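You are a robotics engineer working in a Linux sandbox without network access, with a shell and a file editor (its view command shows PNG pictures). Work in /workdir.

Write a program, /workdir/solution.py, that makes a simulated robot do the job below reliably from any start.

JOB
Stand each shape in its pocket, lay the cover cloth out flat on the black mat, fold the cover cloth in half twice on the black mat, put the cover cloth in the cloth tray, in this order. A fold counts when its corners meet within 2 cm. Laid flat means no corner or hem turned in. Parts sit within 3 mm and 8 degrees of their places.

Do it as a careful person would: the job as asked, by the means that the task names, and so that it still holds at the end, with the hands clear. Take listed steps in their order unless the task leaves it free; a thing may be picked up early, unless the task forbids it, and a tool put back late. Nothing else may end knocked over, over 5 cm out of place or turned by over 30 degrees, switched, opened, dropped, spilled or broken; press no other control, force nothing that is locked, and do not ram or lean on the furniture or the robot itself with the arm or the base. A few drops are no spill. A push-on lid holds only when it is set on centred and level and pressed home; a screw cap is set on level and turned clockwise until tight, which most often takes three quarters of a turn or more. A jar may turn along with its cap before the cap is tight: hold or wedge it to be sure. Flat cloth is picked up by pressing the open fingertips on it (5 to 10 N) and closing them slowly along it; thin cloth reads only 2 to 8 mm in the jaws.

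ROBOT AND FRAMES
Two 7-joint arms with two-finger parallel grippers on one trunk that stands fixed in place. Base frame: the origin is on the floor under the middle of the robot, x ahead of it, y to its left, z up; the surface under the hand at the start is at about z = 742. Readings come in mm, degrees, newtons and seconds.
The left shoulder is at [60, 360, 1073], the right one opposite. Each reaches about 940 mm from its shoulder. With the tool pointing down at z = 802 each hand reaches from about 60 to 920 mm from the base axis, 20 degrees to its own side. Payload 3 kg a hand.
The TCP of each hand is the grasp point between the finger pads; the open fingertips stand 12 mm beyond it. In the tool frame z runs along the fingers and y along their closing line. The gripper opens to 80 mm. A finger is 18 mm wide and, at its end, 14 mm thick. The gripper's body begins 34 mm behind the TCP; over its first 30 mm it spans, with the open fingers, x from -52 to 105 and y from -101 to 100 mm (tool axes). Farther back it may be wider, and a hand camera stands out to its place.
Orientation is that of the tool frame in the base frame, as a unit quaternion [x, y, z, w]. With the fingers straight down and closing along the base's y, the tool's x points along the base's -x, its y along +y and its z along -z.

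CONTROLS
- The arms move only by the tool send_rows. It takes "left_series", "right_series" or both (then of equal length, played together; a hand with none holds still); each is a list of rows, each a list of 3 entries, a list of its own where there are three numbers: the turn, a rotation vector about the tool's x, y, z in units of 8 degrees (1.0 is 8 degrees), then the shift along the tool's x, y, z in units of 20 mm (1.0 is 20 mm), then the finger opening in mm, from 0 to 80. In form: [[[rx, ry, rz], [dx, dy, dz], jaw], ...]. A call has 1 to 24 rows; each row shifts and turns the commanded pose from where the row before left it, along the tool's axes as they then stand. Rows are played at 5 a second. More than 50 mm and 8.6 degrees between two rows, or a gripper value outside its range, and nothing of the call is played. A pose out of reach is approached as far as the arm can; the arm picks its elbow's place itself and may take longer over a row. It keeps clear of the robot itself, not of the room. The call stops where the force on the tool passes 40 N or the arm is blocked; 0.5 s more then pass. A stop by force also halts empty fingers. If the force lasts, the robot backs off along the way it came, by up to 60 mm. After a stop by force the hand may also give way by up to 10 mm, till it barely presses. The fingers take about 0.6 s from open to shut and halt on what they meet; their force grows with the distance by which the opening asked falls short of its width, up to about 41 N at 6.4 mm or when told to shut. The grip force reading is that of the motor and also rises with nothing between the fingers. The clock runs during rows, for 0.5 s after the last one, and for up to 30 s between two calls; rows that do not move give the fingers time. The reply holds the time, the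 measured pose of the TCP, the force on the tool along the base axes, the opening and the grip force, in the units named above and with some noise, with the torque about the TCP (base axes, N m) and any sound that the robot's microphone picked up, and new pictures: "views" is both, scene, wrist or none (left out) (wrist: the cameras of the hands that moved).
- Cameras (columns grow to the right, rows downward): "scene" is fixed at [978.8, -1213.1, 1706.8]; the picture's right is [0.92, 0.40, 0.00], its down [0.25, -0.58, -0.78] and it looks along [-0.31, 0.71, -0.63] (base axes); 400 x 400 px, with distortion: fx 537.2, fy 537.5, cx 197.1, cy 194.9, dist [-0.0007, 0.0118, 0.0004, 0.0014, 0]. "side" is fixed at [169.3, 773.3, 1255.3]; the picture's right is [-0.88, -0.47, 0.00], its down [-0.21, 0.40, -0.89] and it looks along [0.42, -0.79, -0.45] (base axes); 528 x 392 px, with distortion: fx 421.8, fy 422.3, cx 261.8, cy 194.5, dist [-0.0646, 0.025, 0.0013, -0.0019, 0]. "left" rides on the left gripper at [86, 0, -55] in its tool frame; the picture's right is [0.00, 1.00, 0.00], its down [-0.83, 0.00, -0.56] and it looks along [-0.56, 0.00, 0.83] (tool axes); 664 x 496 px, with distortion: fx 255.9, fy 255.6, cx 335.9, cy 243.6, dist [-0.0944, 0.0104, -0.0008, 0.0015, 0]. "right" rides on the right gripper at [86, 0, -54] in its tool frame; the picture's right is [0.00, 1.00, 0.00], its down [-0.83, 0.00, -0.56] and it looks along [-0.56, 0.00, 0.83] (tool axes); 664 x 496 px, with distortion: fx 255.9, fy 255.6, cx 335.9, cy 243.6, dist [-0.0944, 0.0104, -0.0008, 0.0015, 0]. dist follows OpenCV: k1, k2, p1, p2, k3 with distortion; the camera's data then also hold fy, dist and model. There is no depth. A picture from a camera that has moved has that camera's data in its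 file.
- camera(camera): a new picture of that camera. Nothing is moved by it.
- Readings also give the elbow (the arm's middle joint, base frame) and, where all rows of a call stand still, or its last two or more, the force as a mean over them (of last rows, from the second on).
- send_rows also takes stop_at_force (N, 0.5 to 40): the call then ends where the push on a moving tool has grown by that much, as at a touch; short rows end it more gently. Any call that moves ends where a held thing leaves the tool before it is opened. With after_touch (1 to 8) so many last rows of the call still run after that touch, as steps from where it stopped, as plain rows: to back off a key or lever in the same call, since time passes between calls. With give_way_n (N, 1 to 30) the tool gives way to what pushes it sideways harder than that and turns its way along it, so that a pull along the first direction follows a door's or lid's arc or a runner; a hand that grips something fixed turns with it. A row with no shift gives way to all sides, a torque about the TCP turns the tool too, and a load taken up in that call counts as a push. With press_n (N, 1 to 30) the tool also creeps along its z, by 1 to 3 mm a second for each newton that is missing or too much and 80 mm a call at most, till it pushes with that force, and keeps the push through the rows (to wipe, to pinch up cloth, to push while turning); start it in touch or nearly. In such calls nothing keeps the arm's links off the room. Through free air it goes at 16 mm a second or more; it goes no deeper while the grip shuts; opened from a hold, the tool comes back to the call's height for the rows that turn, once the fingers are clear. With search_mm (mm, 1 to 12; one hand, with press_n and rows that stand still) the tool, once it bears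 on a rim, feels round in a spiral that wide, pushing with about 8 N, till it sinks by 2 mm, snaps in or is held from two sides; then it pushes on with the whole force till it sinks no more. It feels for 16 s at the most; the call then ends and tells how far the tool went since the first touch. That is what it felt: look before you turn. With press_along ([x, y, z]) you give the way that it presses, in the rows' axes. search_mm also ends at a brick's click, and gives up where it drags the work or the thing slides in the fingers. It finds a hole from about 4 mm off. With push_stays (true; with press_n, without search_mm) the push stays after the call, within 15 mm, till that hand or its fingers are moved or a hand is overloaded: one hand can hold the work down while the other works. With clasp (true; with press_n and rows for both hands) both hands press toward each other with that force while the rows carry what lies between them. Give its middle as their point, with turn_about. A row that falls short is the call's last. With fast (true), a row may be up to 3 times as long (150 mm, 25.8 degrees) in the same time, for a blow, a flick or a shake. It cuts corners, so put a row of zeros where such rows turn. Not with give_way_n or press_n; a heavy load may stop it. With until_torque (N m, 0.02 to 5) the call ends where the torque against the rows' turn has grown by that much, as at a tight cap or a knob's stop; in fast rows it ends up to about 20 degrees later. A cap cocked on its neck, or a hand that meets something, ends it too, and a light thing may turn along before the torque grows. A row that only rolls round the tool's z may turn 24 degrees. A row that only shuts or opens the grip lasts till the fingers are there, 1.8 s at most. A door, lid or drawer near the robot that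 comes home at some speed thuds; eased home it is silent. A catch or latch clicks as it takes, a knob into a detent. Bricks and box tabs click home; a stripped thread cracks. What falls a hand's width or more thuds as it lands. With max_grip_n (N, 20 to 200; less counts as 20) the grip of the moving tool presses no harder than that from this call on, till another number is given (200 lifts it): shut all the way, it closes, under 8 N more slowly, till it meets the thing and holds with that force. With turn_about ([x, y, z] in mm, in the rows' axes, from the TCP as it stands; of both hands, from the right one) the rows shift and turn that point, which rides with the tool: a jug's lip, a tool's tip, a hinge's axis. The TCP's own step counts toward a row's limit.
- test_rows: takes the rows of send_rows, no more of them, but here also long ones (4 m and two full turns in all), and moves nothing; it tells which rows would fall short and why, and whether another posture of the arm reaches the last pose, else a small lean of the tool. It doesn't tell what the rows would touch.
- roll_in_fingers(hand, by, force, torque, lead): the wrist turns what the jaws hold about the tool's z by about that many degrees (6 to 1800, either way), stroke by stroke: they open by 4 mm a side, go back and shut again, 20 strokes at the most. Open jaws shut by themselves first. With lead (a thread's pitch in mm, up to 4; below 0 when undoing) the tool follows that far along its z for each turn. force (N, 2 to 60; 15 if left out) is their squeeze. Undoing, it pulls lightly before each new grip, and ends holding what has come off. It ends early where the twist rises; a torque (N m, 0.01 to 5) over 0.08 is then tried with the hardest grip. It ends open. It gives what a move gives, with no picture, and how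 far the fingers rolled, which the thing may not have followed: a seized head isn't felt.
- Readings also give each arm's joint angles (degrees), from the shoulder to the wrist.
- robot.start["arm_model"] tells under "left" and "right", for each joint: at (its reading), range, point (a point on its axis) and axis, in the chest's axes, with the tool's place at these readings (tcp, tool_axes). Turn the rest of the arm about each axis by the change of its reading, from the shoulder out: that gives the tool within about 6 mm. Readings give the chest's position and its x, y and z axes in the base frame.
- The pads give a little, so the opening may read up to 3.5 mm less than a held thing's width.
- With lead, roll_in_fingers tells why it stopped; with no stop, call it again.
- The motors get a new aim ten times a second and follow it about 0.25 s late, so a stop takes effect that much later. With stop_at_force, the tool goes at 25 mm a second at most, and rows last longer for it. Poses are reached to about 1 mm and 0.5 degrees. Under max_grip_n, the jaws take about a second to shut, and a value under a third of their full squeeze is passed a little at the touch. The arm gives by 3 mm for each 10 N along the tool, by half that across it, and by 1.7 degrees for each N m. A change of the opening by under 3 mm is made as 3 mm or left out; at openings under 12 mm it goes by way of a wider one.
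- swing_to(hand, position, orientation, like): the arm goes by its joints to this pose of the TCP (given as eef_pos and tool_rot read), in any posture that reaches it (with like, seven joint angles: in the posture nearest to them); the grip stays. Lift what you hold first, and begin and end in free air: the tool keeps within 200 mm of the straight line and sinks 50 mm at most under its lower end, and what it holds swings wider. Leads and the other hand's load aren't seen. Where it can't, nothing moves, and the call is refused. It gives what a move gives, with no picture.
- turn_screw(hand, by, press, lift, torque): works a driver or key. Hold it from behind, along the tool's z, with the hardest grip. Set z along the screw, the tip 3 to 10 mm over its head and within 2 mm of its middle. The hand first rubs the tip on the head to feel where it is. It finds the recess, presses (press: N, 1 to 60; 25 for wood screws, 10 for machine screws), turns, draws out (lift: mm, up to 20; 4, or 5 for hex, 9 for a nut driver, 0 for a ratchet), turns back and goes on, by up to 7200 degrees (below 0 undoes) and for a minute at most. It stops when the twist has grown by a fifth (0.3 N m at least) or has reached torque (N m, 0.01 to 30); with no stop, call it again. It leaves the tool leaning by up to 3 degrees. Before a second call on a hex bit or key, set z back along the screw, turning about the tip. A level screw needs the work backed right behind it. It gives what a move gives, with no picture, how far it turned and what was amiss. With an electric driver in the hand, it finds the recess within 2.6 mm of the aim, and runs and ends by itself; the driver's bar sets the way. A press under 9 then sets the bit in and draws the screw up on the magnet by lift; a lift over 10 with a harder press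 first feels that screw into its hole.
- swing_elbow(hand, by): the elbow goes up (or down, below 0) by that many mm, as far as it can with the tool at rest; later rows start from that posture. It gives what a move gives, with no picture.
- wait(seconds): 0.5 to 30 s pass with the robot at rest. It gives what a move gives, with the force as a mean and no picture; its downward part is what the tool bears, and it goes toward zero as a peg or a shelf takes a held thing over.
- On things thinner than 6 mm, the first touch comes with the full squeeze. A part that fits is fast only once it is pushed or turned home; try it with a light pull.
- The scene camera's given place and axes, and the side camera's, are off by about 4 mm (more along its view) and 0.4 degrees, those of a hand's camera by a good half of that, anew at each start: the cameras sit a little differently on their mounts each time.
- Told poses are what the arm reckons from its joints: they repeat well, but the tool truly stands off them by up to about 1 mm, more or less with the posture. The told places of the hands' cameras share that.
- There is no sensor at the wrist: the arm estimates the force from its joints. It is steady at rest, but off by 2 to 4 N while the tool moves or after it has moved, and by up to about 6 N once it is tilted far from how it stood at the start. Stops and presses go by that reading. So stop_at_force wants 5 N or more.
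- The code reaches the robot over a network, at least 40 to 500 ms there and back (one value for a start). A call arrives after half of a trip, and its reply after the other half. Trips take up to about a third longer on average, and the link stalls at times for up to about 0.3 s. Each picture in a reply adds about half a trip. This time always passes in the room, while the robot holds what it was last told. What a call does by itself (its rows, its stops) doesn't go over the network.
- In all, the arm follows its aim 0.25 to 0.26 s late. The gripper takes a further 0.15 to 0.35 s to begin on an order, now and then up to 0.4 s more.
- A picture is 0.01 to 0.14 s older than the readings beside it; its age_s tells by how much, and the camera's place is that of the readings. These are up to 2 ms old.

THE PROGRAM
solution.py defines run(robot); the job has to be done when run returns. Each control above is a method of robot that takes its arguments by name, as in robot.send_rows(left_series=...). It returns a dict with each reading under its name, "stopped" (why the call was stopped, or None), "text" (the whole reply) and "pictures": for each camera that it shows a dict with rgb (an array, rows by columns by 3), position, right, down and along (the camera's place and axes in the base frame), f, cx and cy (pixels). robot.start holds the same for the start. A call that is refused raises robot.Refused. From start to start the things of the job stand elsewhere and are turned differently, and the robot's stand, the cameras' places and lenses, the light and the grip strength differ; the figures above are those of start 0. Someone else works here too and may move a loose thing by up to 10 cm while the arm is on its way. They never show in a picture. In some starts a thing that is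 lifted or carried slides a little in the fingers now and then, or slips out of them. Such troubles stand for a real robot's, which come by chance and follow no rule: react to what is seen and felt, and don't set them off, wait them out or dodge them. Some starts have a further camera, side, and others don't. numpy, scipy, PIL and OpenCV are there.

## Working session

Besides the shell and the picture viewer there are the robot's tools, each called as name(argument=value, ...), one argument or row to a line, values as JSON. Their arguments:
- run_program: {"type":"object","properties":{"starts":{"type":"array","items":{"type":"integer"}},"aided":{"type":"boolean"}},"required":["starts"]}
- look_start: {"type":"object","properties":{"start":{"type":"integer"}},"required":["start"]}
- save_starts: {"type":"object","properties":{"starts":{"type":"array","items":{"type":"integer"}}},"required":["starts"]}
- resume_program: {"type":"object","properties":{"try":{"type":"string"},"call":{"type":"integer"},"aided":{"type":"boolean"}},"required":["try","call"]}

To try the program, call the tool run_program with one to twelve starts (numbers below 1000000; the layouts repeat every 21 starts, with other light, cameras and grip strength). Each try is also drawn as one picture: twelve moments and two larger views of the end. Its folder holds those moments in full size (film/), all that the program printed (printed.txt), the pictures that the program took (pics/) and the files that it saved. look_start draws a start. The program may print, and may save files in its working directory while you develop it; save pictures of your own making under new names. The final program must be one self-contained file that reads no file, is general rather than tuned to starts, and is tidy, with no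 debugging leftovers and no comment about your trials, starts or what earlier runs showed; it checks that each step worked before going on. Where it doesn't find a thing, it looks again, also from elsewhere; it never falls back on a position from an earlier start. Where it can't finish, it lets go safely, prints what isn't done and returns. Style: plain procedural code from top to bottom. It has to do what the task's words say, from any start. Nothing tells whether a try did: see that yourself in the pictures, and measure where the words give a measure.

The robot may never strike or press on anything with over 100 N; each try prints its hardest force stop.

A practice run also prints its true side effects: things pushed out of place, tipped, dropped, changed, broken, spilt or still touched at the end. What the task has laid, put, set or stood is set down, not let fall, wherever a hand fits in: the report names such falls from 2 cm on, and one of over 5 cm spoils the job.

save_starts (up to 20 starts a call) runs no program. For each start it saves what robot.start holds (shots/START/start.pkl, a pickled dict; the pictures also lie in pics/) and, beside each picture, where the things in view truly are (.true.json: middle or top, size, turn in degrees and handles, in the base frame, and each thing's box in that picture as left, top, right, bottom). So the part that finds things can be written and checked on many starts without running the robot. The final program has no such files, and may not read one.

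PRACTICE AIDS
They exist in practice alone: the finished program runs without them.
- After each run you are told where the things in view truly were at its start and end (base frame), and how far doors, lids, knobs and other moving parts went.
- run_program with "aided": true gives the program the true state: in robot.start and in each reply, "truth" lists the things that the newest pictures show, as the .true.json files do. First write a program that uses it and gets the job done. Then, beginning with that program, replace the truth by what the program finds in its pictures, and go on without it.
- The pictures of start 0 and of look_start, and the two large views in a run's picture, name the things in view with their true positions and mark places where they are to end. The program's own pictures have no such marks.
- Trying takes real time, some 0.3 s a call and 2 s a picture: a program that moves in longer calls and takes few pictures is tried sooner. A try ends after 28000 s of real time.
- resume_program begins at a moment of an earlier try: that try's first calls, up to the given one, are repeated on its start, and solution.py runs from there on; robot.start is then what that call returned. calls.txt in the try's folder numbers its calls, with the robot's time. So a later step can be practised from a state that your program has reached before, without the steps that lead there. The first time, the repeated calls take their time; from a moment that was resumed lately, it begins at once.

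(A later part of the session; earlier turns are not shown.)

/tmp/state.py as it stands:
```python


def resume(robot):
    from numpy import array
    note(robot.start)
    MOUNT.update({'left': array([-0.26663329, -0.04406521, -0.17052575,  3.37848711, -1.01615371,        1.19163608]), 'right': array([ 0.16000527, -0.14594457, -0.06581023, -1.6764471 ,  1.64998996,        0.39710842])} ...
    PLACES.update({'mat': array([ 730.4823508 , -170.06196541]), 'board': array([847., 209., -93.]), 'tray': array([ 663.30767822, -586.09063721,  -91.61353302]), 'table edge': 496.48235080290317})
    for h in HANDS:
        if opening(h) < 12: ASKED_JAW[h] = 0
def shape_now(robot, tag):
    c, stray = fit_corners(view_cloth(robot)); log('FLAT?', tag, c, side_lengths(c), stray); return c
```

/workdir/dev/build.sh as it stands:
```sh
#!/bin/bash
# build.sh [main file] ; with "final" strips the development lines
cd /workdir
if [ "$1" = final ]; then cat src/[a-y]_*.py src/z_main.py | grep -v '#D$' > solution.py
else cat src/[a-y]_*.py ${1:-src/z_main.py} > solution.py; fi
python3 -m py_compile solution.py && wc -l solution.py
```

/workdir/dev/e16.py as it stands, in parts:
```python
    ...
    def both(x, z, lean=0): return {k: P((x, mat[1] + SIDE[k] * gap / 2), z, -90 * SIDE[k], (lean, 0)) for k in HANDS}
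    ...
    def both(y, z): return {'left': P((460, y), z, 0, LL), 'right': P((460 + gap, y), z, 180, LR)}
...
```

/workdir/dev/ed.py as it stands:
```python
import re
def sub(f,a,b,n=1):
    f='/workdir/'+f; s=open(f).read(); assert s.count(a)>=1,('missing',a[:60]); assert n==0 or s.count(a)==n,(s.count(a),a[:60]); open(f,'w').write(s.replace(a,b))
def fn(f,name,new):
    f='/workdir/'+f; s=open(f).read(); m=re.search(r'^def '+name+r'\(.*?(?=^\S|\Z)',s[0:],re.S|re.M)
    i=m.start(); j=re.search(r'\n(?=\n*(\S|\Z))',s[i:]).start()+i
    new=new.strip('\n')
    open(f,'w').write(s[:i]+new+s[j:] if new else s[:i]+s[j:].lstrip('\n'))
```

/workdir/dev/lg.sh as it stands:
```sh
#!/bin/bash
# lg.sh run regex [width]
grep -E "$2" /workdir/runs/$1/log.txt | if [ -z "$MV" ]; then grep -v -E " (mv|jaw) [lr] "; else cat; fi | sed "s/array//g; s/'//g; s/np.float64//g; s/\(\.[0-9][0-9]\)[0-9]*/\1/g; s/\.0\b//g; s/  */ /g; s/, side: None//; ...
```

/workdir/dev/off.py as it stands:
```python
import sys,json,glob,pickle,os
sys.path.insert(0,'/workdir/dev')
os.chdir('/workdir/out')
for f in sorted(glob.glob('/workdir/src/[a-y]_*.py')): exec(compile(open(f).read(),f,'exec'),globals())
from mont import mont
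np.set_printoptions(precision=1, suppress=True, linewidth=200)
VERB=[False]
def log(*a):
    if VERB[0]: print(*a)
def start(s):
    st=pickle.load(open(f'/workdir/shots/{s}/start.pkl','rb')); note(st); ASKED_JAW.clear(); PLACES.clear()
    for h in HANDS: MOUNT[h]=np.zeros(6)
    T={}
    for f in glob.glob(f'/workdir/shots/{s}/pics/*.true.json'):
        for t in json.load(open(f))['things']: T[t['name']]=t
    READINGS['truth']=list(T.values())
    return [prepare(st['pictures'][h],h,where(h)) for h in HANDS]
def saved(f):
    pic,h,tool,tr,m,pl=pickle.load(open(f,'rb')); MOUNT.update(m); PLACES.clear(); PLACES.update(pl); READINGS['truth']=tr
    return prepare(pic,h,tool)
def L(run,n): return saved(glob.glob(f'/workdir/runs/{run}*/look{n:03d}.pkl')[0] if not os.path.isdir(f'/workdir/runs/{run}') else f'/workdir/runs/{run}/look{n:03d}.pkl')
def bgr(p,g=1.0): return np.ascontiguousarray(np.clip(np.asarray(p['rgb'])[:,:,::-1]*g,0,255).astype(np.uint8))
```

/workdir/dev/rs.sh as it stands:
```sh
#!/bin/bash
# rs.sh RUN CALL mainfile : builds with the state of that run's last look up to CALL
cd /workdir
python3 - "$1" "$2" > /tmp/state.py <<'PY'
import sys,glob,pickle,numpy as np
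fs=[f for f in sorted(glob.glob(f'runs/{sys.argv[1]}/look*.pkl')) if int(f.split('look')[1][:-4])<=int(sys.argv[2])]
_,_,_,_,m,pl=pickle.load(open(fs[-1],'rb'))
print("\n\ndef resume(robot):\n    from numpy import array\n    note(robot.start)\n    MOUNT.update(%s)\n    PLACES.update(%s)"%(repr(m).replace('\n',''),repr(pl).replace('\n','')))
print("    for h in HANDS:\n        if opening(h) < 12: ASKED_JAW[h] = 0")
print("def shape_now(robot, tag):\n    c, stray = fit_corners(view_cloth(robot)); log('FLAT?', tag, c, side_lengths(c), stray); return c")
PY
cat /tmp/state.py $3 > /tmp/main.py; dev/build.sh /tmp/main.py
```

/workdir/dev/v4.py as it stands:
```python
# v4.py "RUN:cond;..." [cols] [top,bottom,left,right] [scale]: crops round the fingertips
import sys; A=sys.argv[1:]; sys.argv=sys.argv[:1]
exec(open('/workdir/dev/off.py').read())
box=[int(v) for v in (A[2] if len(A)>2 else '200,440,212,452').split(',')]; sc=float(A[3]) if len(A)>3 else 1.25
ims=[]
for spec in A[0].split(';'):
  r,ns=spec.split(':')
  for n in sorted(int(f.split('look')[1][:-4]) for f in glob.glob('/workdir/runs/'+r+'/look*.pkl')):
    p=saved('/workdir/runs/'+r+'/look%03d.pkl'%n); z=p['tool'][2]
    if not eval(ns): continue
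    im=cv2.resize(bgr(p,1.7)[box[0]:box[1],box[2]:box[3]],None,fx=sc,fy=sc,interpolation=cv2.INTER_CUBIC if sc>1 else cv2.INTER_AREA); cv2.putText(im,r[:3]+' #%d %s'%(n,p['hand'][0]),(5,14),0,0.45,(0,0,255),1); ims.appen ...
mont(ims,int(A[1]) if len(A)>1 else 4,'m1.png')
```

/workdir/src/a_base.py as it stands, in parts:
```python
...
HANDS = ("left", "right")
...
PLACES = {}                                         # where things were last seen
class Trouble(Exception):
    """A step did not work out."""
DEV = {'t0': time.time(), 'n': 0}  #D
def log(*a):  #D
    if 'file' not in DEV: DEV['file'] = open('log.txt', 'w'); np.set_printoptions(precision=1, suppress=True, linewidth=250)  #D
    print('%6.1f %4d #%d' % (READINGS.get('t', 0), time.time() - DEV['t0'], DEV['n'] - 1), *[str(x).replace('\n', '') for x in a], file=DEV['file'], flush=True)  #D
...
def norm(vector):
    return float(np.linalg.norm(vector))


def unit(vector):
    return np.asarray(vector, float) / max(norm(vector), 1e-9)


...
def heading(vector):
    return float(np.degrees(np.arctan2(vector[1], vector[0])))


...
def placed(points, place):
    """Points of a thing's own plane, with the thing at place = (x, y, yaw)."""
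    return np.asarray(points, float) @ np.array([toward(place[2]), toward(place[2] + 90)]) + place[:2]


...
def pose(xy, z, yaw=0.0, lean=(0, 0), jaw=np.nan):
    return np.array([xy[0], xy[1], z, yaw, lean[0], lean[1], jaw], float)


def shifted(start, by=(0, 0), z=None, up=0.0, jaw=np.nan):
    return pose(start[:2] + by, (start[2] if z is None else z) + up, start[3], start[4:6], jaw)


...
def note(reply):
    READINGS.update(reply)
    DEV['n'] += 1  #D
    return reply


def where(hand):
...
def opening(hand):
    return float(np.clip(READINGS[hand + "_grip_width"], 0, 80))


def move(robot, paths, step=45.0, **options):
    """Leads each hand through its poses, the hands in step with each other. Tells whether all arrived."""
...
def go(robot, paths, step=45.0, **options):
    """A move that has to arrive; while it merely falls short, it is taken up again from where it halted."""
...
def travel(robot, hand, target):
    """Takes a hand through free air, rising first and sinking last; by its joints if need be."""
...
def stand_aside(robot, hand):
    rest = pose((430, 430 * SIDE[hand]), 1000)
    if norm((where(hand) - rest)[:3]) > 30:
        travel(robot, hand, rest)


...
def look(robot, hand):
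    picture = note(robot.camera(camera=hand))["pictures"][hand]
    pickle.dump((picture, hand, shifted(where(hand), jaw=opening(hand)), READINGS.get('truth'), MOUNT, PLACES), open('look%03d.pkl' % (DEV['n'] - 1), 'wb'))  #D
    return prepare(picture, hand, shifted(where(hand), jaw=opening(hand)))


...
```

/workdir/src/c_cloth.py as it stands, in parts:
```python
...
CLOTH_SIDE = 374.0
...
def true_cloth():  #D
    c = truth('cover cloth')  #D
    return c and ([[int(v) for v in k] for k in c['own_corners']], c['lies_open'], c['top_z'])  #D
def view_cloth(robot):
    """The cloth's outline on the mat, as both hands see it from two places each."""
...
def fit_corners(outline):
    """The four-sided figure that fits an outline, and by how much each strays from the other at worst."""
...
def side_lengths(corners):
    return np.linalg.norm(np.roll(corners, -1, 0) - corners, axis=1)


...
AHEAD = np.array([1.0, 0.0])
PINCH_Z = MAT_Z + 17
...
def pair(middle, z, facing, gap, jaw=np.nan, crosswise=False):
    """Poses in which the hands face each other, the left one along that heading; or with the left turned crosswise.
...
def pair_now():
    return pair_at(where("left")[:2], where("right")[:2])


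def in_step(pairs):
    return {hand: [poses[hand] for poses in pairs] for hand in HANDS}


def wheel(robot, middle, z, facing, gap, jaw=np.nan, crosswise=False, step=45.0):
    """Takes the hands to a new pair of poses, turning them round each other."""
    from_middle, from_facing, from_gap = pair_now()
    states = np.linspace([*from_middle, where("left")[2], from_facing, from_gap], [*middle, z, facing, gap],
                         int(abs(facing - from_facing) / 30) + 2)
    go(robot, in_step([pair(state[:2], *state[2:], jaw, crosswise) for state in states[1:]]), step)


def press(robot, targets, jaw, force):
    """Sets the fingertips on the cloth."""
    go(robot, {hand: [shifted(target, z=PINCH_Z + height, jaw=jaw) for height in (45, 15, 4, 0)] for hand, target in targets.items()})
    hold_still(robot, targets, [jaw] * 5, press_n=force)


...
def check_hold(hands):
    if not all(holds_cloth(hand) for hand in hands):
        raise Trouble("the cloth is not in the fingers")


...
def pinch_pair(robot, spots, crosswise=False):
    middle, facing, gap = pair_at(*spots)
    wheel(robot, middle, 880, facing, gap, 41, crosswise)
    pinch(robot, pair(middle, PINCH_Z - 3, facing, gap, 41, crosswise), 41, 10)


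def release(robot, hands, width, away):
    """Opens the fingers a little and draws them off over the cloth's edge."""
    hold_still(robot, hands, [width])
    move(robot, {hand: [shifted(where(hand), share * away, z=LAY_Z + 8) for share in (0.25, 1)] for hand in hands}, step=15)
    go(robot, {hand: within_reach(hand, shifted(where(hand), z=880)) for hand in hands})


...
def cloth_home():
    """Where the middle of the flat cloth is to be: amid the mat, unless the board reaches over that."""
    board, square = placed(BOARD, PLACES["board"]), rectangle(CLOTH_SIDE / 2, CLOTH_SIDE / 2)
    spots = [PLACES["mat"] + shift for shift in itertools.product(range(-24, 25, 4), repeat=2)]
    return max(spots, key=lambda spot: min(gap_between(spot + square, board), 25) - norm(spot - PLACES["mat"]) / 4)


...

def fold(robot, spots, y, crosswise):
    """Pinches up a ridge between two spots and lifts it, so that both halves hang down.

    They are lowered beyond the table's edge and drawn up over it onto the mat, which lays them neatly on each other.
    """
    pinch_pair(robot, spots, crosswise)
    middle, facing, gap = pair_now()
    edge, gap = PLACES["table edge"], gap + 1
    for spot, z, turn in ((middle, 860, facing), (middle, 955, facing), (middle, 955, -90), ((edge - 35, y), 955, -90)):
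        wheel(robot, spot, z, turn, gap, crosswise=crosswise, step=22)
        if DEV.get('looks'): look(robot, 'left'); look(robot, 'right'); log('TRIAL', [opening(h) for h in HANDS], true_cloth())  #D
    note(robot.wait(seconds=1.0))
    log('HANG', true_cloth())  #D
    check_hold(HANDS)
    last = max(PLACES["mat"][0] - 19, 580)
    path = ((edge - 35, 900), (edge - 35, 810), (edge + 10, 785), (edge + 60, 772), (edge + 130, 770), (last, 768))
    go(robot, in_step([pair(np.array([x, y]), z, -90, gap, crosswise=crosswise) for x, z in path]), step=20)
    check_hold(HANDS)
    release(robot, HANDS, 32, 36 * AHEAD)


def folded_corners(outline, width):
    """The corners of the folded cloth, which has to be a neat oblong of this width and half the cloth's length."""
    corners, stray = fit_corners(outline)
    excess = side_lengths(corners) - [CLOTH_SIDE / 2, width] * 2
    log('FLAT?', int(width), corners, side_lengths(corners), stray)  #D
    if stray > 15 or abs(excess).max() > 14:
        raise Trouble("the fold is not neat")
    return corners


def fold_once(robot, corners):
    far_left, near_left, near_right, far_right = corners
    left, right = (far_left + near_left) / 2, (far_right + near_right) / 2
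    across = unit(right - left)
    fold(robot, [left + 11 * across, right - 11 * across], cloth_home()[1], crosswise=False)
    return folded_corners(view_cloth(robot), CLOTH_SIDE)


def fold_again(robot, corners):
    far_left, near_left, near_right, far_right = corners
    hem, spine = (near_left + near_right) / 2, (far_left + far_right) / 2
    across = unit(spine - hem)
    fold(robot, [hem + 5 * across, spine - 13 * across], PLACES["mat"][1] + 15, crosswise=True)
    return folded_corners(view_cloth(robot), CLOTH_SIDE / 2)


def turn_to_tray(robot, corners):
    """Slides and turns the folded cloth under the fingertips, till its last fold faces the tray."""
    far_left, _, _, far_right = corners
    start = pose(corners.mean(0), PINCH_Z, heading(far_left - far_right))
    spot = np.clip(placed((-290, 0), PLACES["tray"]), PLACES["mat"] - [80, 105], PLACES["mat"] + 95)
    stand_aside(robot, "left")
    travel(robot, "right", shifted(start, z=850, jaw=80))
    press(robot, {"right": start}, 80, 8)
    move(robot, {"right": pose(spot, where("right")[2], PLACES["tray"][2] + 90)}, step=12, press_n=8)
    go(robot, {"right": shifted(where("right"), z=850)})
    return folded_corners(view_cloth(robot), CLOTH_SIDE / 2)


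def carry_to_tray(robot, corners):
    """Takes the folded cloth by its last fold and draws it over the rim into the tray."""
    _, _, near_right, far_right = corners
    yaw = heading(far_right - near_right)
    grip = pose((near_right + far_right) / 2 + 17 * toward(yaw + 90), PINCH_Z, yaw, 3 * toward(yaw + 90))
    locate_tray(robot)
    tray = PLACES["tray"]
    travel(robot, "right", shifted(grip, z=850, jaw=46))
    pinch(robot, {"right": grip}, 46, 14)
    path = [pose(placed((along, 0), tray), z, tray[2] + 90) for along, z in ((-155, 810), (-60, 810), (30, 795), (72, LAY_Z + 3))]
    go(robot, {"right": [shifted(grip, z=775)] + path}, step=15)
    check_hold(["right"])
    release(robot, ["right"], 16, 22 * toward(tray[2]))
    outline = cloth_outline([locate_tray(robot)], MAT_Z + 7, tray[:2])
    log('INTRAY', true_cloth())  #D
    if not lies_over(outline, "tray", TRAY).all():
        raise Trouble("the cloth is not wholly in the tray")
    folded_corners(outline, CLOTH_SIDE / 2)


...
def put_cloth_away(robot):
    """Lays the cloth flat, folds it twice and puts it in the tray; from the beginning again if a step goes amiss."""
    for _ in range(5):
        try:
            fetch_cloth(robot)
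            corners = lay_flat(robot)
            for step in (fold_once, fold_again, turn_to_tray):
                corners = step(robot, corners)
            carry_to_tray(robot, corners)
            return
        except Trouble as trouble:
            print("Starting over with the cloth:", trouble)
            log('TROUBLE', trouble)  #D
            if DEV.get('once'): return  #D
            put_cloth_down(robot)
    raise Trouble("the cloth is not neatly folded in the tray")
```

```bash
cd /workdir && python3 - <<'E'
import sys; sys.path.insert(0,'dev')
from ed import *
C='src/c_cloth.py'
for n in ('fold_once','fold_again','turn_to_tray'): fn(C,n,'')
fn(C,'fold','''
def fold(robot, corners, doubled):
    """Folds the cloth's far half and near half together, and gives its new corners.

    The hands lift the middle, lower both halves beyond the table's edge and draw them up over it onto the mat, which
    lays them neatly on each other. If the cloth is doubled already, its two hems are on the left; the fingers close
    across those from the bare mat, so as to get both.
    """
    far_left, near_left, near_right, far_right = corners
    left, right = (far_left + near_left) / 2, (far_right + near_right) / 2
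    across = unit(right - left)
    pinch_pair(robot, [left + (5 if doubled else 11) * across, right - 12 * across], doubled)
    middle, facing, gap = pair_now()
    edge, y = PLACES["table edge"], middle[1]
    for z in (860, 955):
        wheel(robot, middle, z, facing, gap, crosswise=doubled, step=22)
        if DEV.get('looks'): look(robot, 'left'); look(robot, 'right'); log('TRIAL', [opening(h) for h in HANDS], true_cloth())  #D
    wheel(robot, (edge - 35, y), 955, -90, gap, crosswise=doubled, step=22)
    note(robot.wait(seconds=1.0))
    log('HANG', true_cloth())  #D
    check_hold(HANDS)
    path = [(edge - 35, 900), (edge - 35, 810), (edge + 10, 785), (edge + 60, 772), (edge + 130, 770), (PLACES["mat"][0] + 60, 768)]
    go(robot, in_step([pair(np.array([x, y]), z, -90, gap, crosswise=doubled) for x, z in path]), step=20)
    check_hold(HANDS)
    log('TRIAL laid', true_cloth())  #D
    release(robot, HANDS, 32, 36 * AHEAD)
    return folded_corners(view_cloth(robot), CLOTH_SIDE / 2, CLOTH_SIDE / 2 if doubled else CLOTH_SIDE)


def turn_cloth(robot, corners, spot, yaw):
    """Slides the folded cloth to a spot under the fingertips, turning its far side to the right, and gives its corners."""
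    far_left, _, _, far_right = corners
    start = pose(corners.mean(0), PINCH_Z, heading(far_left - far_right))
    stand_aside(robot, "left")
    travel(robot, "right", shifted(start, z=850, jaw=80))
    press(robot, {"right": start}, 80, 8)
    move(robot, {"right": pose(spot, where("right")[2], yaw)}, step=12, press_n=8)
    go(robot, {"right": shifted(where("right"), z=850)})
    return folded_corners(view_cloth(robot), norm(far_left - far_right), CLOTH_SIDE / 2)
''')
fn(C,'folded_corners','')
sub(C,'def fold(robot','''def folded_corners(outline, length, width):
    """The corners of the folded cloth, which has to be a neat oblong of this size."""
    corners, stray = fit_corners(outline)
    log('FLAT?', int(width), corners, side_lengths(corners), stray)  #D
    if stray > 15 or abs(side_lengths(corners) - [length, width] * 2).max() > 14:
        raise Trouble("the fold is not neat")
    return corners


def fold(robot''')
sub(C,'''            for step in (fold_once, fold_again, turn_to_tray):
                corners = step(robot, corners)
            carry_to_tray(robot, corners)
''','''            corners = turn_cloth(robot, fold(robot, corners, doubled=False), cloth_home(), 0)
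            carry_to_tray(robot, fold(robot, corners, doubled=True))
''')
sub(C,'''    _, _, near_right, far_right = corners
    yaw = heading(far_right - near_right)
''','''    spot = np.clip(placed((-290, 0), PLACES["tray"]), PLACES["mat"] - [80, 105], PLACES["mat"] + 95)
    _, _, near_right, far_right = turn_cloth(robot, corners, spot, PLACES["tray"][2] + 90)
    yaw = heading(far_right - near_right)
''')
E
cat > dev/m_x.py <<'E'
def run(robot):
    resume(robot)
    try:
        DEV['looks'] = 1
        corners = np.array([[726, 16], [540, 18], [540, -357], [726, -354.]])
        corners = turn_cloth(robot, corners, cloth_home() + [15, 0], 0)
        carry_to_tray(robot, fold(robot, corners, doubled=True))
    except Exception:
        log('TROUBLE', traceback.format_exc().replace('\n', ' | ')[-100:])
E
dev/rs.sh 056_start6 162 dev/m_x.py
```

```text
1647 solution.py
```

resume_program(
  try="056_start6",
  call=162,
  aided=true,
)

```text
start 6: the program ran to its end; ended at 310 s after 12 calls; force stops 0; side effects: none; picture: runs/061_start6/film.png
truly, at the start (base frame, mm): shape board middle [847.0, 209.0, 750.0], turned -93.0 degrees; square prism middle [613.0, 306.0, 762.0], turned 176.0 degrees; thick cylinder middle [735.0, 199.0, 758.0], turned -94.0 degrees; hexagonal prism middle [609.0, 79.0, 761.0], turned 25.0 degrees; triangular prism middle [693.0, 298.0, 760.0], turned -45.0 degrees; thin cylinder middle [689.0, 94.0, 765.0], turned 101.0 degrees; flat slab middle [635.0, 138.0, 758.0], turned 57.0 degrees; diamond prism middle [662.0, 195.0, 760.0], turned -112.0 degrees; oval prism middle [708.0, 391.0, 759.0], turned -6.0 degrees; cover cloth middle [770.0, -223.0, 764.0], its own corners [[659.0, -143.0,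 749.0], [703.0, -300.0, 743.0], [764.0, -249.0, 793.0], [856.0, -133.0, 745.0]], 27% lying open; black mat top [730.0, -170.0, 742.0], turned -90.0 degrees; cloth tray top [661.0, -587.0, 744.0], turned -92.0 degrees; cloth tray middle [661.0, -587.0, 757.0], turned -92.0 degrees
truly, at the end (base frame, mm): shape board middle [847.0, 209.0, 750.0], turned -93.0 degrees; square prism middle [613.0, 306.0, 762.0], turned 176.0 degrees; thick cylinder middle [735.0, 199.0, 758.0], turned -94.0 degrees; hexagonal prism middle [609.0, 79.0, 761.0], turned 25.0 degrees; triangular prism middle [693.0, 298.0, 760.0], turned -45.0 degrees; thin cylinder middle [689.0, 94.0, 765.0], turned 101.0 degrees; flat slab middle [635.0, 138.0, 758.0], turned 57.0 degrees; diamond prism middle [662.0, 195.0, 760.0], turned -112.0 degrees; oval prism middle [708.0, 391.0, 759.0], turned -6.0 degrees; cover cloth middle [747.0, -169.0, 744.0], its own corners [[923.0, -67.0, 744.0], [555.0, -105.0, 747.0], [552.0, -107.0, 743.0], [920.0, -69.0, 743.0]], 49% lying open; black mat top [730.0, -170.0, 742.0], turned -90.0 degrees; cloth tray top [661.0, -587.0, 744.0], turned -92.0 degrees; cloth tray middle [661.0, -587.0, 757.0], turned -92.0 degrees
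```

```bash
cd /workdir; dev/lg.sh 061_start6 "TRIAL|TROUBLE|stopped|PINCHED|VIEW|FLAT|TRAY|HANG" 160 | head -30; python3 dev/v4.py "061_start6:z<1005" 4 "60,460,132,532" 0.8
```

```text
 309.5 53 #12 VIEW ([[923, -67, 744], [555, -105, 747], [552, -107, 743], [920, -69, 743]], 0.49, 758)
 309.5 53 #12 FLAT? 187 [[ 921.8 -59.7] [ 553.1 -98.7] [ 581.4 -279.7] [ 934.5 -245.2]] [370.7 183.2 354.8 185.9] 9.28
 309.5 53 #12 TROUBLE ed_corners | raise Trouble("the fold is not neat") | <run_path>.Trouble: the fold is not neat | Traceback (most recent call last):
  File "/workdir/dev/v4.py", line 12, in <module>
    mont(ims,int(A[1]) if len(A)>1 else 4,'m1.png')
    ~~~~^^^^^^^^^^^^^^^^^^^^^^^^^^^^^^^^^^^^^^^^^^^
  File "/workdir/dev/mont.py", line 3, in mont
    h=max(i.shape[0] for i in ims); w=max(i.shape[1] for i in ims)
ValueError: max() iterable argument is empty
```

View /workdir/out/m1.png

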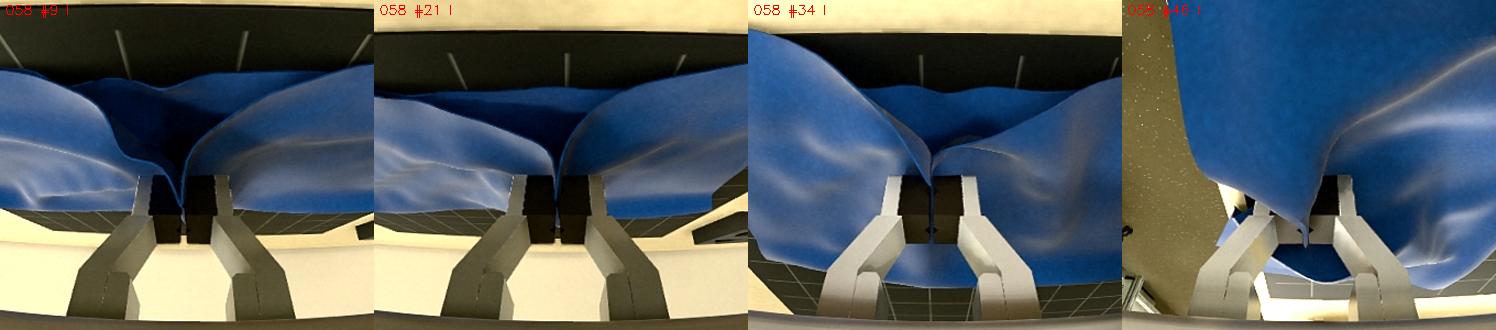

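```bash
cd /workdir && wc -l src/* && cat src/a_base.py
```

```text
  447 src/a_base.py
  650 src/b_shapes.py
  530 src/c_cloth.py
   20 src/z_main.py
 1647 total
"""Stands eight shapes in their pockets, lays the cloth flat, folds it twice and puts it in the tray.

Lengths are in mm and angles in degrees, in the base frame. A pose is the array
[x, y, z, yaw, lean_x, lean_y, jaw]: yaw is the heading in which the hand's camera faces, and lean is
how far the fingers point away from straight down, as a vector in the plane of the table.
"""
import itertools

import cv2
import numpy as np
from scipy.optimize import least_squares
from scipy.spatial.transform import Rotation
import time, pickle, traceback  #D

HANDS = ("left", "right")
SIDE = {"left": 1.0, "right": -1.0}
OTHER = {"left": "right", "right": "left"}
TABLE_Z = 740.0
MAT_Z = 742.0
MAT_HALF = 218.0
GRID_LINES = np.arange(-180, 181, 40.0)

READINGS = {}                                       # the robot's latest readings
ASKED_JAW = {}                                      # the opening last asked of each hand
MOUNT = {hand: np.zeros(6) for hand in HANDS}       # turn and shift of each camera on its mount
PLACES = {}                                         # where things were last seen


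class Trouble(Exception):
    """A step did not work out."""


DEV = {'t0': time.time(), 'n': 0}  #D
def log(*a):  #D
    if 'file' not in DEV: DEV['file'] = open('log.txt', 'w'); np.set_printoptions(precision=1, suppress=True, linewidth=250)  #D
    print('%6.1f %4d #%d' % (READINGS.get('t', 0), time.time() - DEV['t0'], DEV['n'] - 1), *[str(x).replace('\n', '') for x in a], file=DEV['file'], flush=True)  #D
def truth(name):  #D
    return next((t for t in READINGS.get('truth') or [] if t['name'] == name), {})  #D
# ---------------------------------------------------------------- geometry

def norm(vector):
    return float(np.linalg.norm(vector))


def unit(vector):
    return np.asarray(vector, float) / max(norm(vector), 1e-9)


def wrap(angle, period=360.0):
    return (angle + period / 2) % period - period / 2


def heading(vector):
    return float(np.degrees(np.arctan2(vector[1], vector[0])))


def toward(angle):
    return np.stack([np.cos(np.radians(angle)), np.sin(np.radians(angle))], -1)


def placed(points, place):
    """Points of a thing's own plane, with the thing at place = (x, y, yaw)."""
    return np.asarray(points, float) @ np.array([toward(place[2]), toward(place[2] + 90)]) + place[:2]


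def at_height(points, z):
    points = np.asarray(points, float)
    return np.concatenate([points, np.full(points.shape[:-1] + (1,), z)], -1)


def rectangle(half_x, half_y):
    return np.array([[half_x, half_y], [-half_x, half_y], [-half_x, -half_y], [half_x, -half_y]], float)


def hull(points):
    points = np.asarray(points, float)
    return points[cv2.convexHull(points.astype(np.float32), returnPoints=False)[:, 0]]


def ring_points(ring, count):
    """So many points, evenly spread along a closed line."""
    ring = np.vstack([ring, ring[:1]])
    way = np.append(0, np.cumsum(np.linalg.norm(np.diff(ring, axis=0), axis=1)))
    stops = np.linspace(0, way[-1], count, endpoint=False)
    return np.column_stack([np.interp(stops, way, values) for values in ring.T])


def side_normals(polygon):
    """Outward normals of the sides of a counter-clockwise polygon."""
    sides = np.roll(polygon, -1, 0) - polygon
    return sides[:, ::-1] * [1, -1] / np.linalg.norm(sides, axis=1, keepdims=True)


def along_sides(polygon, spacing):
    """Points spread along a polygon's sides, and their outward normals."""
    points, normals = [], []
    for start, end, normal in zip(polygon, np.roll(polygon, -1, 0), side_normals(polygon)):
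        count = max(1, round(norm(end - start) / spacing))
        points += [start + (end - start) * (k + 0.5) / count for k in range(count)]
        normals += [normal] * count
    return np.array(points), np.array(normals)


def gap_between(first, second):
    """The room between two convex polygons; below zero where they overlap."""
    ways = np.vstack([side_normals(first), -side_normals(second)]).T
    return float(((second @ ways).min(0) - (first @ ways).max(0)).max())


# ---------------------------------------------------------------- moving

def pose(xy, z, yaw=0.0, lean=(0, 0), jaw=np.nan):
    return np.array([xy[0], xy[1], z, yaw, lean[0], lean[1], jaw], float)


def shifted(start, by=(0, 0), z=None, up=0.0, jaw=np.nan):
    return pose(start[:2] + by, (start[2] if z is None else z) + up, start[3], start[4:6], jaw)


def lean_matrix(lean):
    return Rotation.from_rotvec([lean[1], -lean[0], 0], degrees=True).as_matrix()


def tool_axes(target):
    spin = Rotation.from_euler("z", target[3], degrees=True).as_matrix()
    return lean_matrix(target[4:6]) @ spin @ np.diag([-1.0, 1.0, -1.0])


def shoulder(hand):
    return np.array([60.0, 360.0 * SIDE[hand], 1073.0])


def outward(hand, xy):
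    return unit(np.asarray(xy[:2]) - shoulder(hand)[:2])


def easy_yaw(hand, xy):
    """The yaw in the middle of the wrist's range at this place."""
    return heading(outward(hand, xy)) - 45 * SIDE[hand]


def wrist_yaw(hand, yaw, xy):
    """The yaw within the wrist's range that comes nearest to this heading."""
    middle = easy_yaw(hand, xy)
    return middle + float(np.clip(wrap(yaw - middle), -150, 150))


def spare_reach(hand, target):
    """How much farther the arm could stretch at this pose."""
    fingers = tool_axes(target)[:, 2]
    arm = target[:3] - 207 * fingers - shoulder(hand)
    along = arm @ fingers
    return 712 - float(np.hypot(along, norm(arm - along * fingers) - 88))


def within_reach(hand, target):
    """The pose, drawn toward the shoulder as far as need be."""
    while spare_reach(hand, target) < 25:
        target = shifted(target, -10 * outward(hand, target), jaw=target[6])
    return target


def note(reply):
    READINGS.update(reply)
    DEV['n'] += 1  #D
    return reply


def where(hand):
    axes = Rotation.from_quat(READINGS[hand + "_tool_rot"]).as_matrix()
    position = READINGS[hand + "_eef_pos"]
    lean = unit(axes[:2, 2]) * np.degrees(np.arccos(np.clip(-axes[2, 2], -1, 1)))
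    yaw = heading(-(lean_matrix(lean).T @ axes)[:2, 0])
    by_joint = heading(outward(hand, position)) + SIDE[hand] * READINGS[hand + "_joint angles"][6]
    return pose(position, position[2], by_joint + wrap(yaw - by_joint), lean, ASKED_JAW.get(hand, opening(hand)))


def opening(hand):
    return float(np.clip(READINGS[hand + "_grip_width"], 0, 80))


def move(robot, paths, step=45.0, **options):
    """Leads each hand through its poses, the hands in step with each other. Tells whether all arrived."""
    paths = {hand: np.vstack([where(hand), path]) for hand, path in paths.items()}
    turn_step = 22.0 if options.get("fast") else 7.8
    rows = {hand: [] for hand in paths}
    for leg in range(1, len(next(iter(paths.values())))):
        changes = [path[leg] - path[leg - 1] for path in paths.values()]
        count = int(max(max(norm(change[:3]) / step, norm(change[3:6] * [1, 1.15, 1.15]) / turn_step)
                        for change in changes)) + 1
        for hand, path in paths.items():
            if np.isnan(path[leg, 6]):
                path[leg, 6] = path[leg - 1, 6]
            between = np.linspace(path[leg - 1], path[leg], count + 1)
            for before, after in zip(between, between[1:]):
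                to_tool = tool_axes(before).T
                turn = Rotation.from_matrix(to_tool @ tool_axes(after)).as_rotvec(degrees=True)
                shift = to_tool @ (after[:3] - before[:3])
                rows[hand].append([(turn / 8).tolist(), (shift / 20).tolist(), float(path[leg, 6])])
    for first in range(0, len(next(iter(rows.values()))), 24):
        series = {hand + "_series": rows[hand][first:first + 24] for hand in paths}
        if note(robot.send_rows(**series, **options))["stopped"]:
            log('   stopped:', READINGS['stopped'][:120])  #D
            break
    ASKED_JAW.update({hand: path[-1, 6] for hand, path in paths.items()})
    misses = [where(hand) - path[-1] for hand, path in paths.items()]
    for (h, w), m in zip(paths.items(), misses): log('  mv', h[0], np.round(w[-1]).astype(int).tolist(), 'err', m[:6], 'F', READINGS[h + '_wrist_force'], 'w', opening(h), READINGS[h + '_grip_force'], 'q', np.round(READINGS[h + '_joint angles']).astype(int).tolist(), READINGS['text'].split('chest axes')[1].partition('\n')[2][:300], READINGS['text'][:200] if norm(m[:3]) > 8 and not READINGS['stopped'] else '')  #D
    return not READINGS["stopped"] and all(norm(miss[:3]) < 8 and norm(miss[3:6]) < 4 for miss in misses)


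def go(robot, paths, step=45.0, **options):
    """A move that has to arrive; while it merely falls short, it is taken up again from where it halted."""
    for _ in range(6):
        lines = {hand: np.vstack([where(hand), path]) for hand, path in paths.items()}
        if move(robot, paths, step, **options):
            return
        if READINGS["stopped"]:
            break
        line = np.hstack([lines[hand][:, :6] - where(hand)[:6] for hand in paths])
        distances = np.linalg.norm(line, axis=1)
        leg = np.argmin(distances[:-1] + distances[1:] - np.linalg.norm(np.diff(line, axis=0), axis=1))
        paths = {hand: lines[hand][leg + 1:] for hand in paths}
    raise Trouble("a hand did not get to its place")


def travel(robot, hand, target):
    """Takes a hand through free air, rising first and sinking last; by its joints if need be."""
    start = where(hand)
    top = max(start[2], target[2])
    path = [shifted(start, z=min(top, max(start[2], 850))), shifted(target, z=min(top, max(target[2], 850))), target]
    if move(robot, {hand: path}) or move(robot, {hand: [shifted(where(hand), z=path[0][2])] + path[1:]}):
        return
    try:
        note(robot.swing_to(hand=hand, position=path[1][:3].tolist(),
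                            orientation=Rotation.from_matrix(tool_axes(target)).as_quat().tolist()))
    except robot.Refused as refusal:
        raise Trouble("a hand cannot get to its place") from refusal
    log('SWUNG', hand, where(hand))  #D
    last = target.copy()
    last[3] = where(hand)[3] + wrap(target[3] - where(hand)[3])
    go(robot, {hand: last})


def hold_still(robot, hands, jaws, **options):
    """Rows that only set the fingers' opening."""
    rows = [[[0, 0, 0], [0, 0, 0], float(jaw)] for jaw in jaws]
    note(robot.send_rows(**{hand + "_series": rows for hand in hands}, **options))
    ASKED_JAW.update({hand: float(jaws[-1]) for hand in hands})
    for h in hands: log('  jaw', h[0], jaws, READINGS[h + '_eef_pos'], 'F', READINGS[h + '_wrist_force'], 'w', opening(h), READINGS[h + '_grip_force'], READINGS['stopped'] or '', READINGS['text'].split('chest axes')[1].partition('\n')[2][:300])  #D


def straighten_arm(robot, hand):
    """Brings an elbow that has wandered back up, with the hand in free air."""
    joints = list(READINGS[hand + "_joint angles"])
    if max(abs(joints[0]), abs(joints[2])) > 45:
        try:
            note(robot.swing_to(hand=hand, position=READINGS[hand + "_eef_pos"], orientation=READINGS[hand + "_tool_rot"],
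                                like=[10, 20, 5, joints[3], 0, 60, joints[6]]))
        except robot.Refused:
            print(f"The {hand} arm keeps its posture.")
        log('ELBOW', hand, joints, READINGS[hand + "_joint angles"])  #D


def stand_aside(robot, hand):
    rest = pose((430, 430 * SIDE[hand]), 1000)
    if norm((where(hand) - rest)[:3]) > 30:
        travel(robot, hand, rest)


# ---------------------------------------------------------------- seeing

def camera_frame(picture, mount=None):
    """The camera's place and its axes (right, down, along), set right by how it sits on its mount."""
    mount = MOUNT[picture["hand"]] if mount is None else mount
    axes = np.array([picture["right"], picture["down"], picture["along"]], float).T
    return picture["position"] + axes @ mount[3:], axes @ Rotation.from_rotvec(mount[:3], degrees=True).as_matrix()


def to_rays(picture, points, mount=None):
    """Points of the room as the pinhole camera sees them, at unit depth."""
    origin, axes = camera_frame(picture, mount)
    local = (points - origin) @ axes
    return local[..., :2] / np.maximum(local[..., 2:], 1e-3)


def to_pixels(picture, points):
    x, y = np.moveaxis(np.clip(to_rays(picture, points), -4, 4), -1, 0)
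    k1, k2, p1, p2, k3 = picture["dist"]
    r = x * x + y * y
    gain = 1 + r * (k1 + r * (k2 + r * k3))
    return np.stack([picture["cx"] + picture["f"] * (x * gain + 2 * p1 * x * y + p2 * (r + 2 * x * x)),
                     picture["cy"] + picture["fy"] * (y * gain + 2 * p2 * x * y + p1 * (r + 2 * y * y))], -1)


def pixel_rays(picture, pixels):
    lens = np.array([[picture["f"], 0, picture["cx"]], [0, picture["fy"], picture["cy"]], [0, 0, 1]])
    return cv2.undistortPointsIter(np.asarray(pixels, float).reshape(-1, 1, 2), lens, np.array(picture["dist"], float),
                                   None, None, (cv2.TERM_CRITERIA_COUNT, 25, 0))[:, 0]


def onto_plane(picture, rays, z, mount=None):
    origin, axes = camera_frame(picture, mount)
    ways = at_height(rays, 1.0) @ axes.T
    return origin[:2] + ways[..., :2] * (z - origin[2]) / np.minimum(ways[..., 2:], -1e-3)


def depth_at(picture, ray, z):
    return float((at_height(onto_plane(picture, ray, z), z) - picture["position"]) @ np.array(picture["along"]))


def prepare(picture, hand, tool):
    """Adds white-balanced colours, and a mask of what the hand's own gripper leaves in view."""
    picture = dict(picture, hand=hand, tool=tool, position=np.array(picture["position"], float))
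    rgb = cv2.GaussianBlur(np.asarray(picture["rgb"], np.float32), (0, 0), 0.7)
    height, width = rgb.shape[:2]
    gripper_white = rgb[int(0.92 * height):int(0.98 * height), int(0.3 * width):int(0.7 * width)].mean((0, 1))
    picture["colour"] = rgb * (gripper_white.mean() / gripper_white)
    picture["hsv"] = cv2.cvtColor(picture["colour"], cv2.COLOR_RGB2HSV)
    picture["grey"] = picture["colour"].mean(2)
    free = np.zeros((height, width), np.uint8)
    free[3:int(0.81 * height), 3:-3] = 1
    half = tool[6] / 2
    tip = [(x, y, z) for x in (-10, 10) for y in (half - 1, half + 16) for z in (17, -9)]
    link = [(x, y, z) for x in (-13, 13) for y, z in ((half + 3, -9), (half + 19, -9), (half / 2 + 8, -38), (half / 2 + 44, -34))]
    for side, part in itertools.product((-1, 1), (tip, link)):
        corners = (np.array(part) * [1, side, 1]) @ tool_axes(tool).T + tool[:3]
        cv2.fillConvexPoly(free, hull(to_pixels(picture, corners)).astype(np.int32), 0)
    picture["free"] = cv2.erode(free, np.ones((5, 5), np.uint8))
    return picture


def look(robot, hand):
    picture = note(robot.camera(camera=hand))["pictures"][hand]
    pickle.dump((picture, hand, shifted(where(hand), jaw=opening(hand)), READINGS.get('truth'), MOUNT, PLACES), open('look%03d.pkl' % (DEV['n'] - 1), 'wb'))  #D
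    return prepare(picture, hand, shifted(where(hand), jaw=opening(hand)))


def sample(picture, layer, points):
    """What a layer of the picture holds at a grid of points of the room; zero outside the picture."""
    pixels = to_pixels(picture, points).astype(np.float32)
    return cv2.remap(np.asarray(layer, np.float32), pixels[..., 0], pixels[..., 1], cv2.INTER_LINEAR)


def floor_grid(low, high, cell, z):
    """The points of a level map whose rows run along x and whose columns run along y."""
    xs, ys = np.arange(low[0], high[0], cell), np.arange(low[1], high[1], cell)
    return at_height(np.stack(np.meshgrid(xs, ys, indexing="ij"), -1), z)


def disc(radius):
    return cv2.getStructuringElement(cv2.MORPH_ELLIPSE, (2 * radius + 1, 2 * radius + 1))


def colour_mask(picture, colour):
    hue, hue_range, least_saturation = colour
    hsv = picture["hsv"]
    return ((abs(wrap(hsv[..., 0] - hue)) < hue_range) & (hsv[..., 1] > least_saturation)
            & (hsv[..., 1] * hsv[..., 2] > 14))


def peak_offsets(response, offsets):
    """Where each row of the response peaks, and how high."""
    rows = np.arange(len(response))
    best = np.clip(response.argmax(1), 1, len(offsets) - 2)
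    before, top, after = (response[rows, best + k] for k in (-1, 0, 1))
    fraction = np.clip((after - before) / np.maximum(4 * top - 2 * before - 2 * after, 1e-6), -0.5, 0.5)
    return offsets[best] + fraction * (offsets[1] - offsets[0]), top


# ---------------------------------------------------------------- the mat and the cameras' mounts

def mat_outline():
    return PLACES["mat"] + rectangle(MAT_HALF, MAT_HALF)


def locate_mat(pictures):
    """The middle of the dark square with light table all round it."""
    grid = floor_grid((100, -650), (1100, 450), 4.0, MAT_Z)
    dark = np.zeros(grid.shape[:2], np.float32)
    for picture in pictures:
        red = picture["colour"][..., 0]
        light = red > 0.5 * np.percentile(red[picture["free"] > 0], 92)
        dark += sample(picture, np.where(light, -1.0, 1.0) * picture["free"], grid)
    offsets = abs(np.arange(-60, 61) * 4.0)
    beyond = np.maximum.outer(offsets, offsets) - MAT_HALF
    pattern = -np.sign(beyond) * (abs(beyond) < 16)
    score = cv2.filter2D(np.clip(dark, -1, 1), -1, pattern / abs(pattern).sum(), borderType=cv2.BORDER_CONSTANT)
    log('mat score', score.max())  #D
    if score.max() < 0.45:
        raise Trouble("the mat is not to be seen")
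    return grid[np.unravel_index(score.argmax(), score.shape)][:2]


def trace_grid(picture, mat, search):
    """Finds the mat's printed lines: the rays to them, their places on the mat and their normals."""
    lines = np.array([(line, along) for line in GRID_LINES for along in np.arange(-205, 206, 10.0)])
    points = np.vstack([lines, lines[:, ::-1]])
    normals = np.repeat(np.eye(2), len(lines), 0)
    offsets = np.arange(-search - 4, search + 4.1, 0.5)
    probes = at_height(placed(points[:, None] + normals[:, None] * offsets[:, None], mat), MAT_Z)
    grey = cv2.GaussianBlur(sample(picture, picture["grey"], probes), (5, 1), 1.2)
    ridge = grey[:, 8:-8] / (np.maximum(grey[:, :-16], grey[:, 16:]) + 3)
    found, strength = peak_offsets(grey[:, 8:-8] * (ridge > 1.12), offsets[8:-8])
    plain = picture["free"] * (picture["hsv"][..., 1] * picture["hsv"][..., 2] < 16)
    seen = at_height(placed(points + normals * found[:, None], mat), MAT_Z)
    near = np.linalg.norm(seen - picture["position"], axis=1) < 1.7 * (picture["position"][2] - MAT_Z)
    good = (strength > 0) & near & (sample(picture, plain, probes).min(1) > 0.5)
    return to_rays(picture, seen[good]), points[good], normals[good]


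def grid_misfit(guess, traces):
    """Guess holds the mat's place and both mounts; the mounts are expected to be only a little off."""
    mounts = dict(zip(HANDS, guess[3:].reshape(2, 6)))
    misfits = [mount / [0.25, 0.25, 0.25, 2.5, 2.5, 3.5] for mount in mounts.values()]
    for picture, (rays, points, normals) in traces:
        seen = onto_plane(picture, rays, MAT_Z, mounts[picture["hand"]])
        misfits.append(((seen - placed(points, guess[:3])) * normals).sum(1))
    return np.concatenate(misfits)


def fit_mounts(pictures, middle):
    """Settles the mat's place and the cameras' mounts so that all pictures agree on the grid."""
    guess = np.concatenate([middle, [0], MOUNT["left"], MOUNT["right"]])
    for search in (12, 5, 2):
        traces = [(picture, trace_grid(picture, guess[:3], search)) for picture in pictures]
        guess = least_squares(grid_misfit, guess, args=(traces,), loss="soft_l1", f_scale=0.5).x
        MOUNT.update(zip(HANDS, guess[3:].reshape(2, 6)))
    log('MOUNT', np.round(guess, 2).tolist(), [len(t[1][0]) for t in traces], 'rms', np.median(abs(grid_misfit(guess, traces))), truth('black mat').get('top'))  #D
    return guess[:2]


def study_mat(robot):
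    pictures = [look(robot, hand) for hand in HANDS]
    try:
        middle = locate_mat(pictures)
    except Trouble:
        for hand in HANDS:
            travel(robot, hand, pose((600, 200 * SIDE[hand] - 80), 1100, lean=(-12, 0)))
            pictures.append(look(robot, hand))
        middle = locate_mat(pictures)
    for hand in reversed(HANDS):
        stand_aside(robot, OTHER[hand])
        for offset, yaw in (((-130, 20), 0), ((-60, 150), -80), ((0, 150), -160)):
            spot = middle + np.array(offset) * [1, SIDE[hand]]
            travel(robot, hand, pose(spot, 910, yaw * SIDE[hand]))
            pictures.append(look(robot, hand))
    PLACES["mat"] = fit_mounts(pictures, middle)
```

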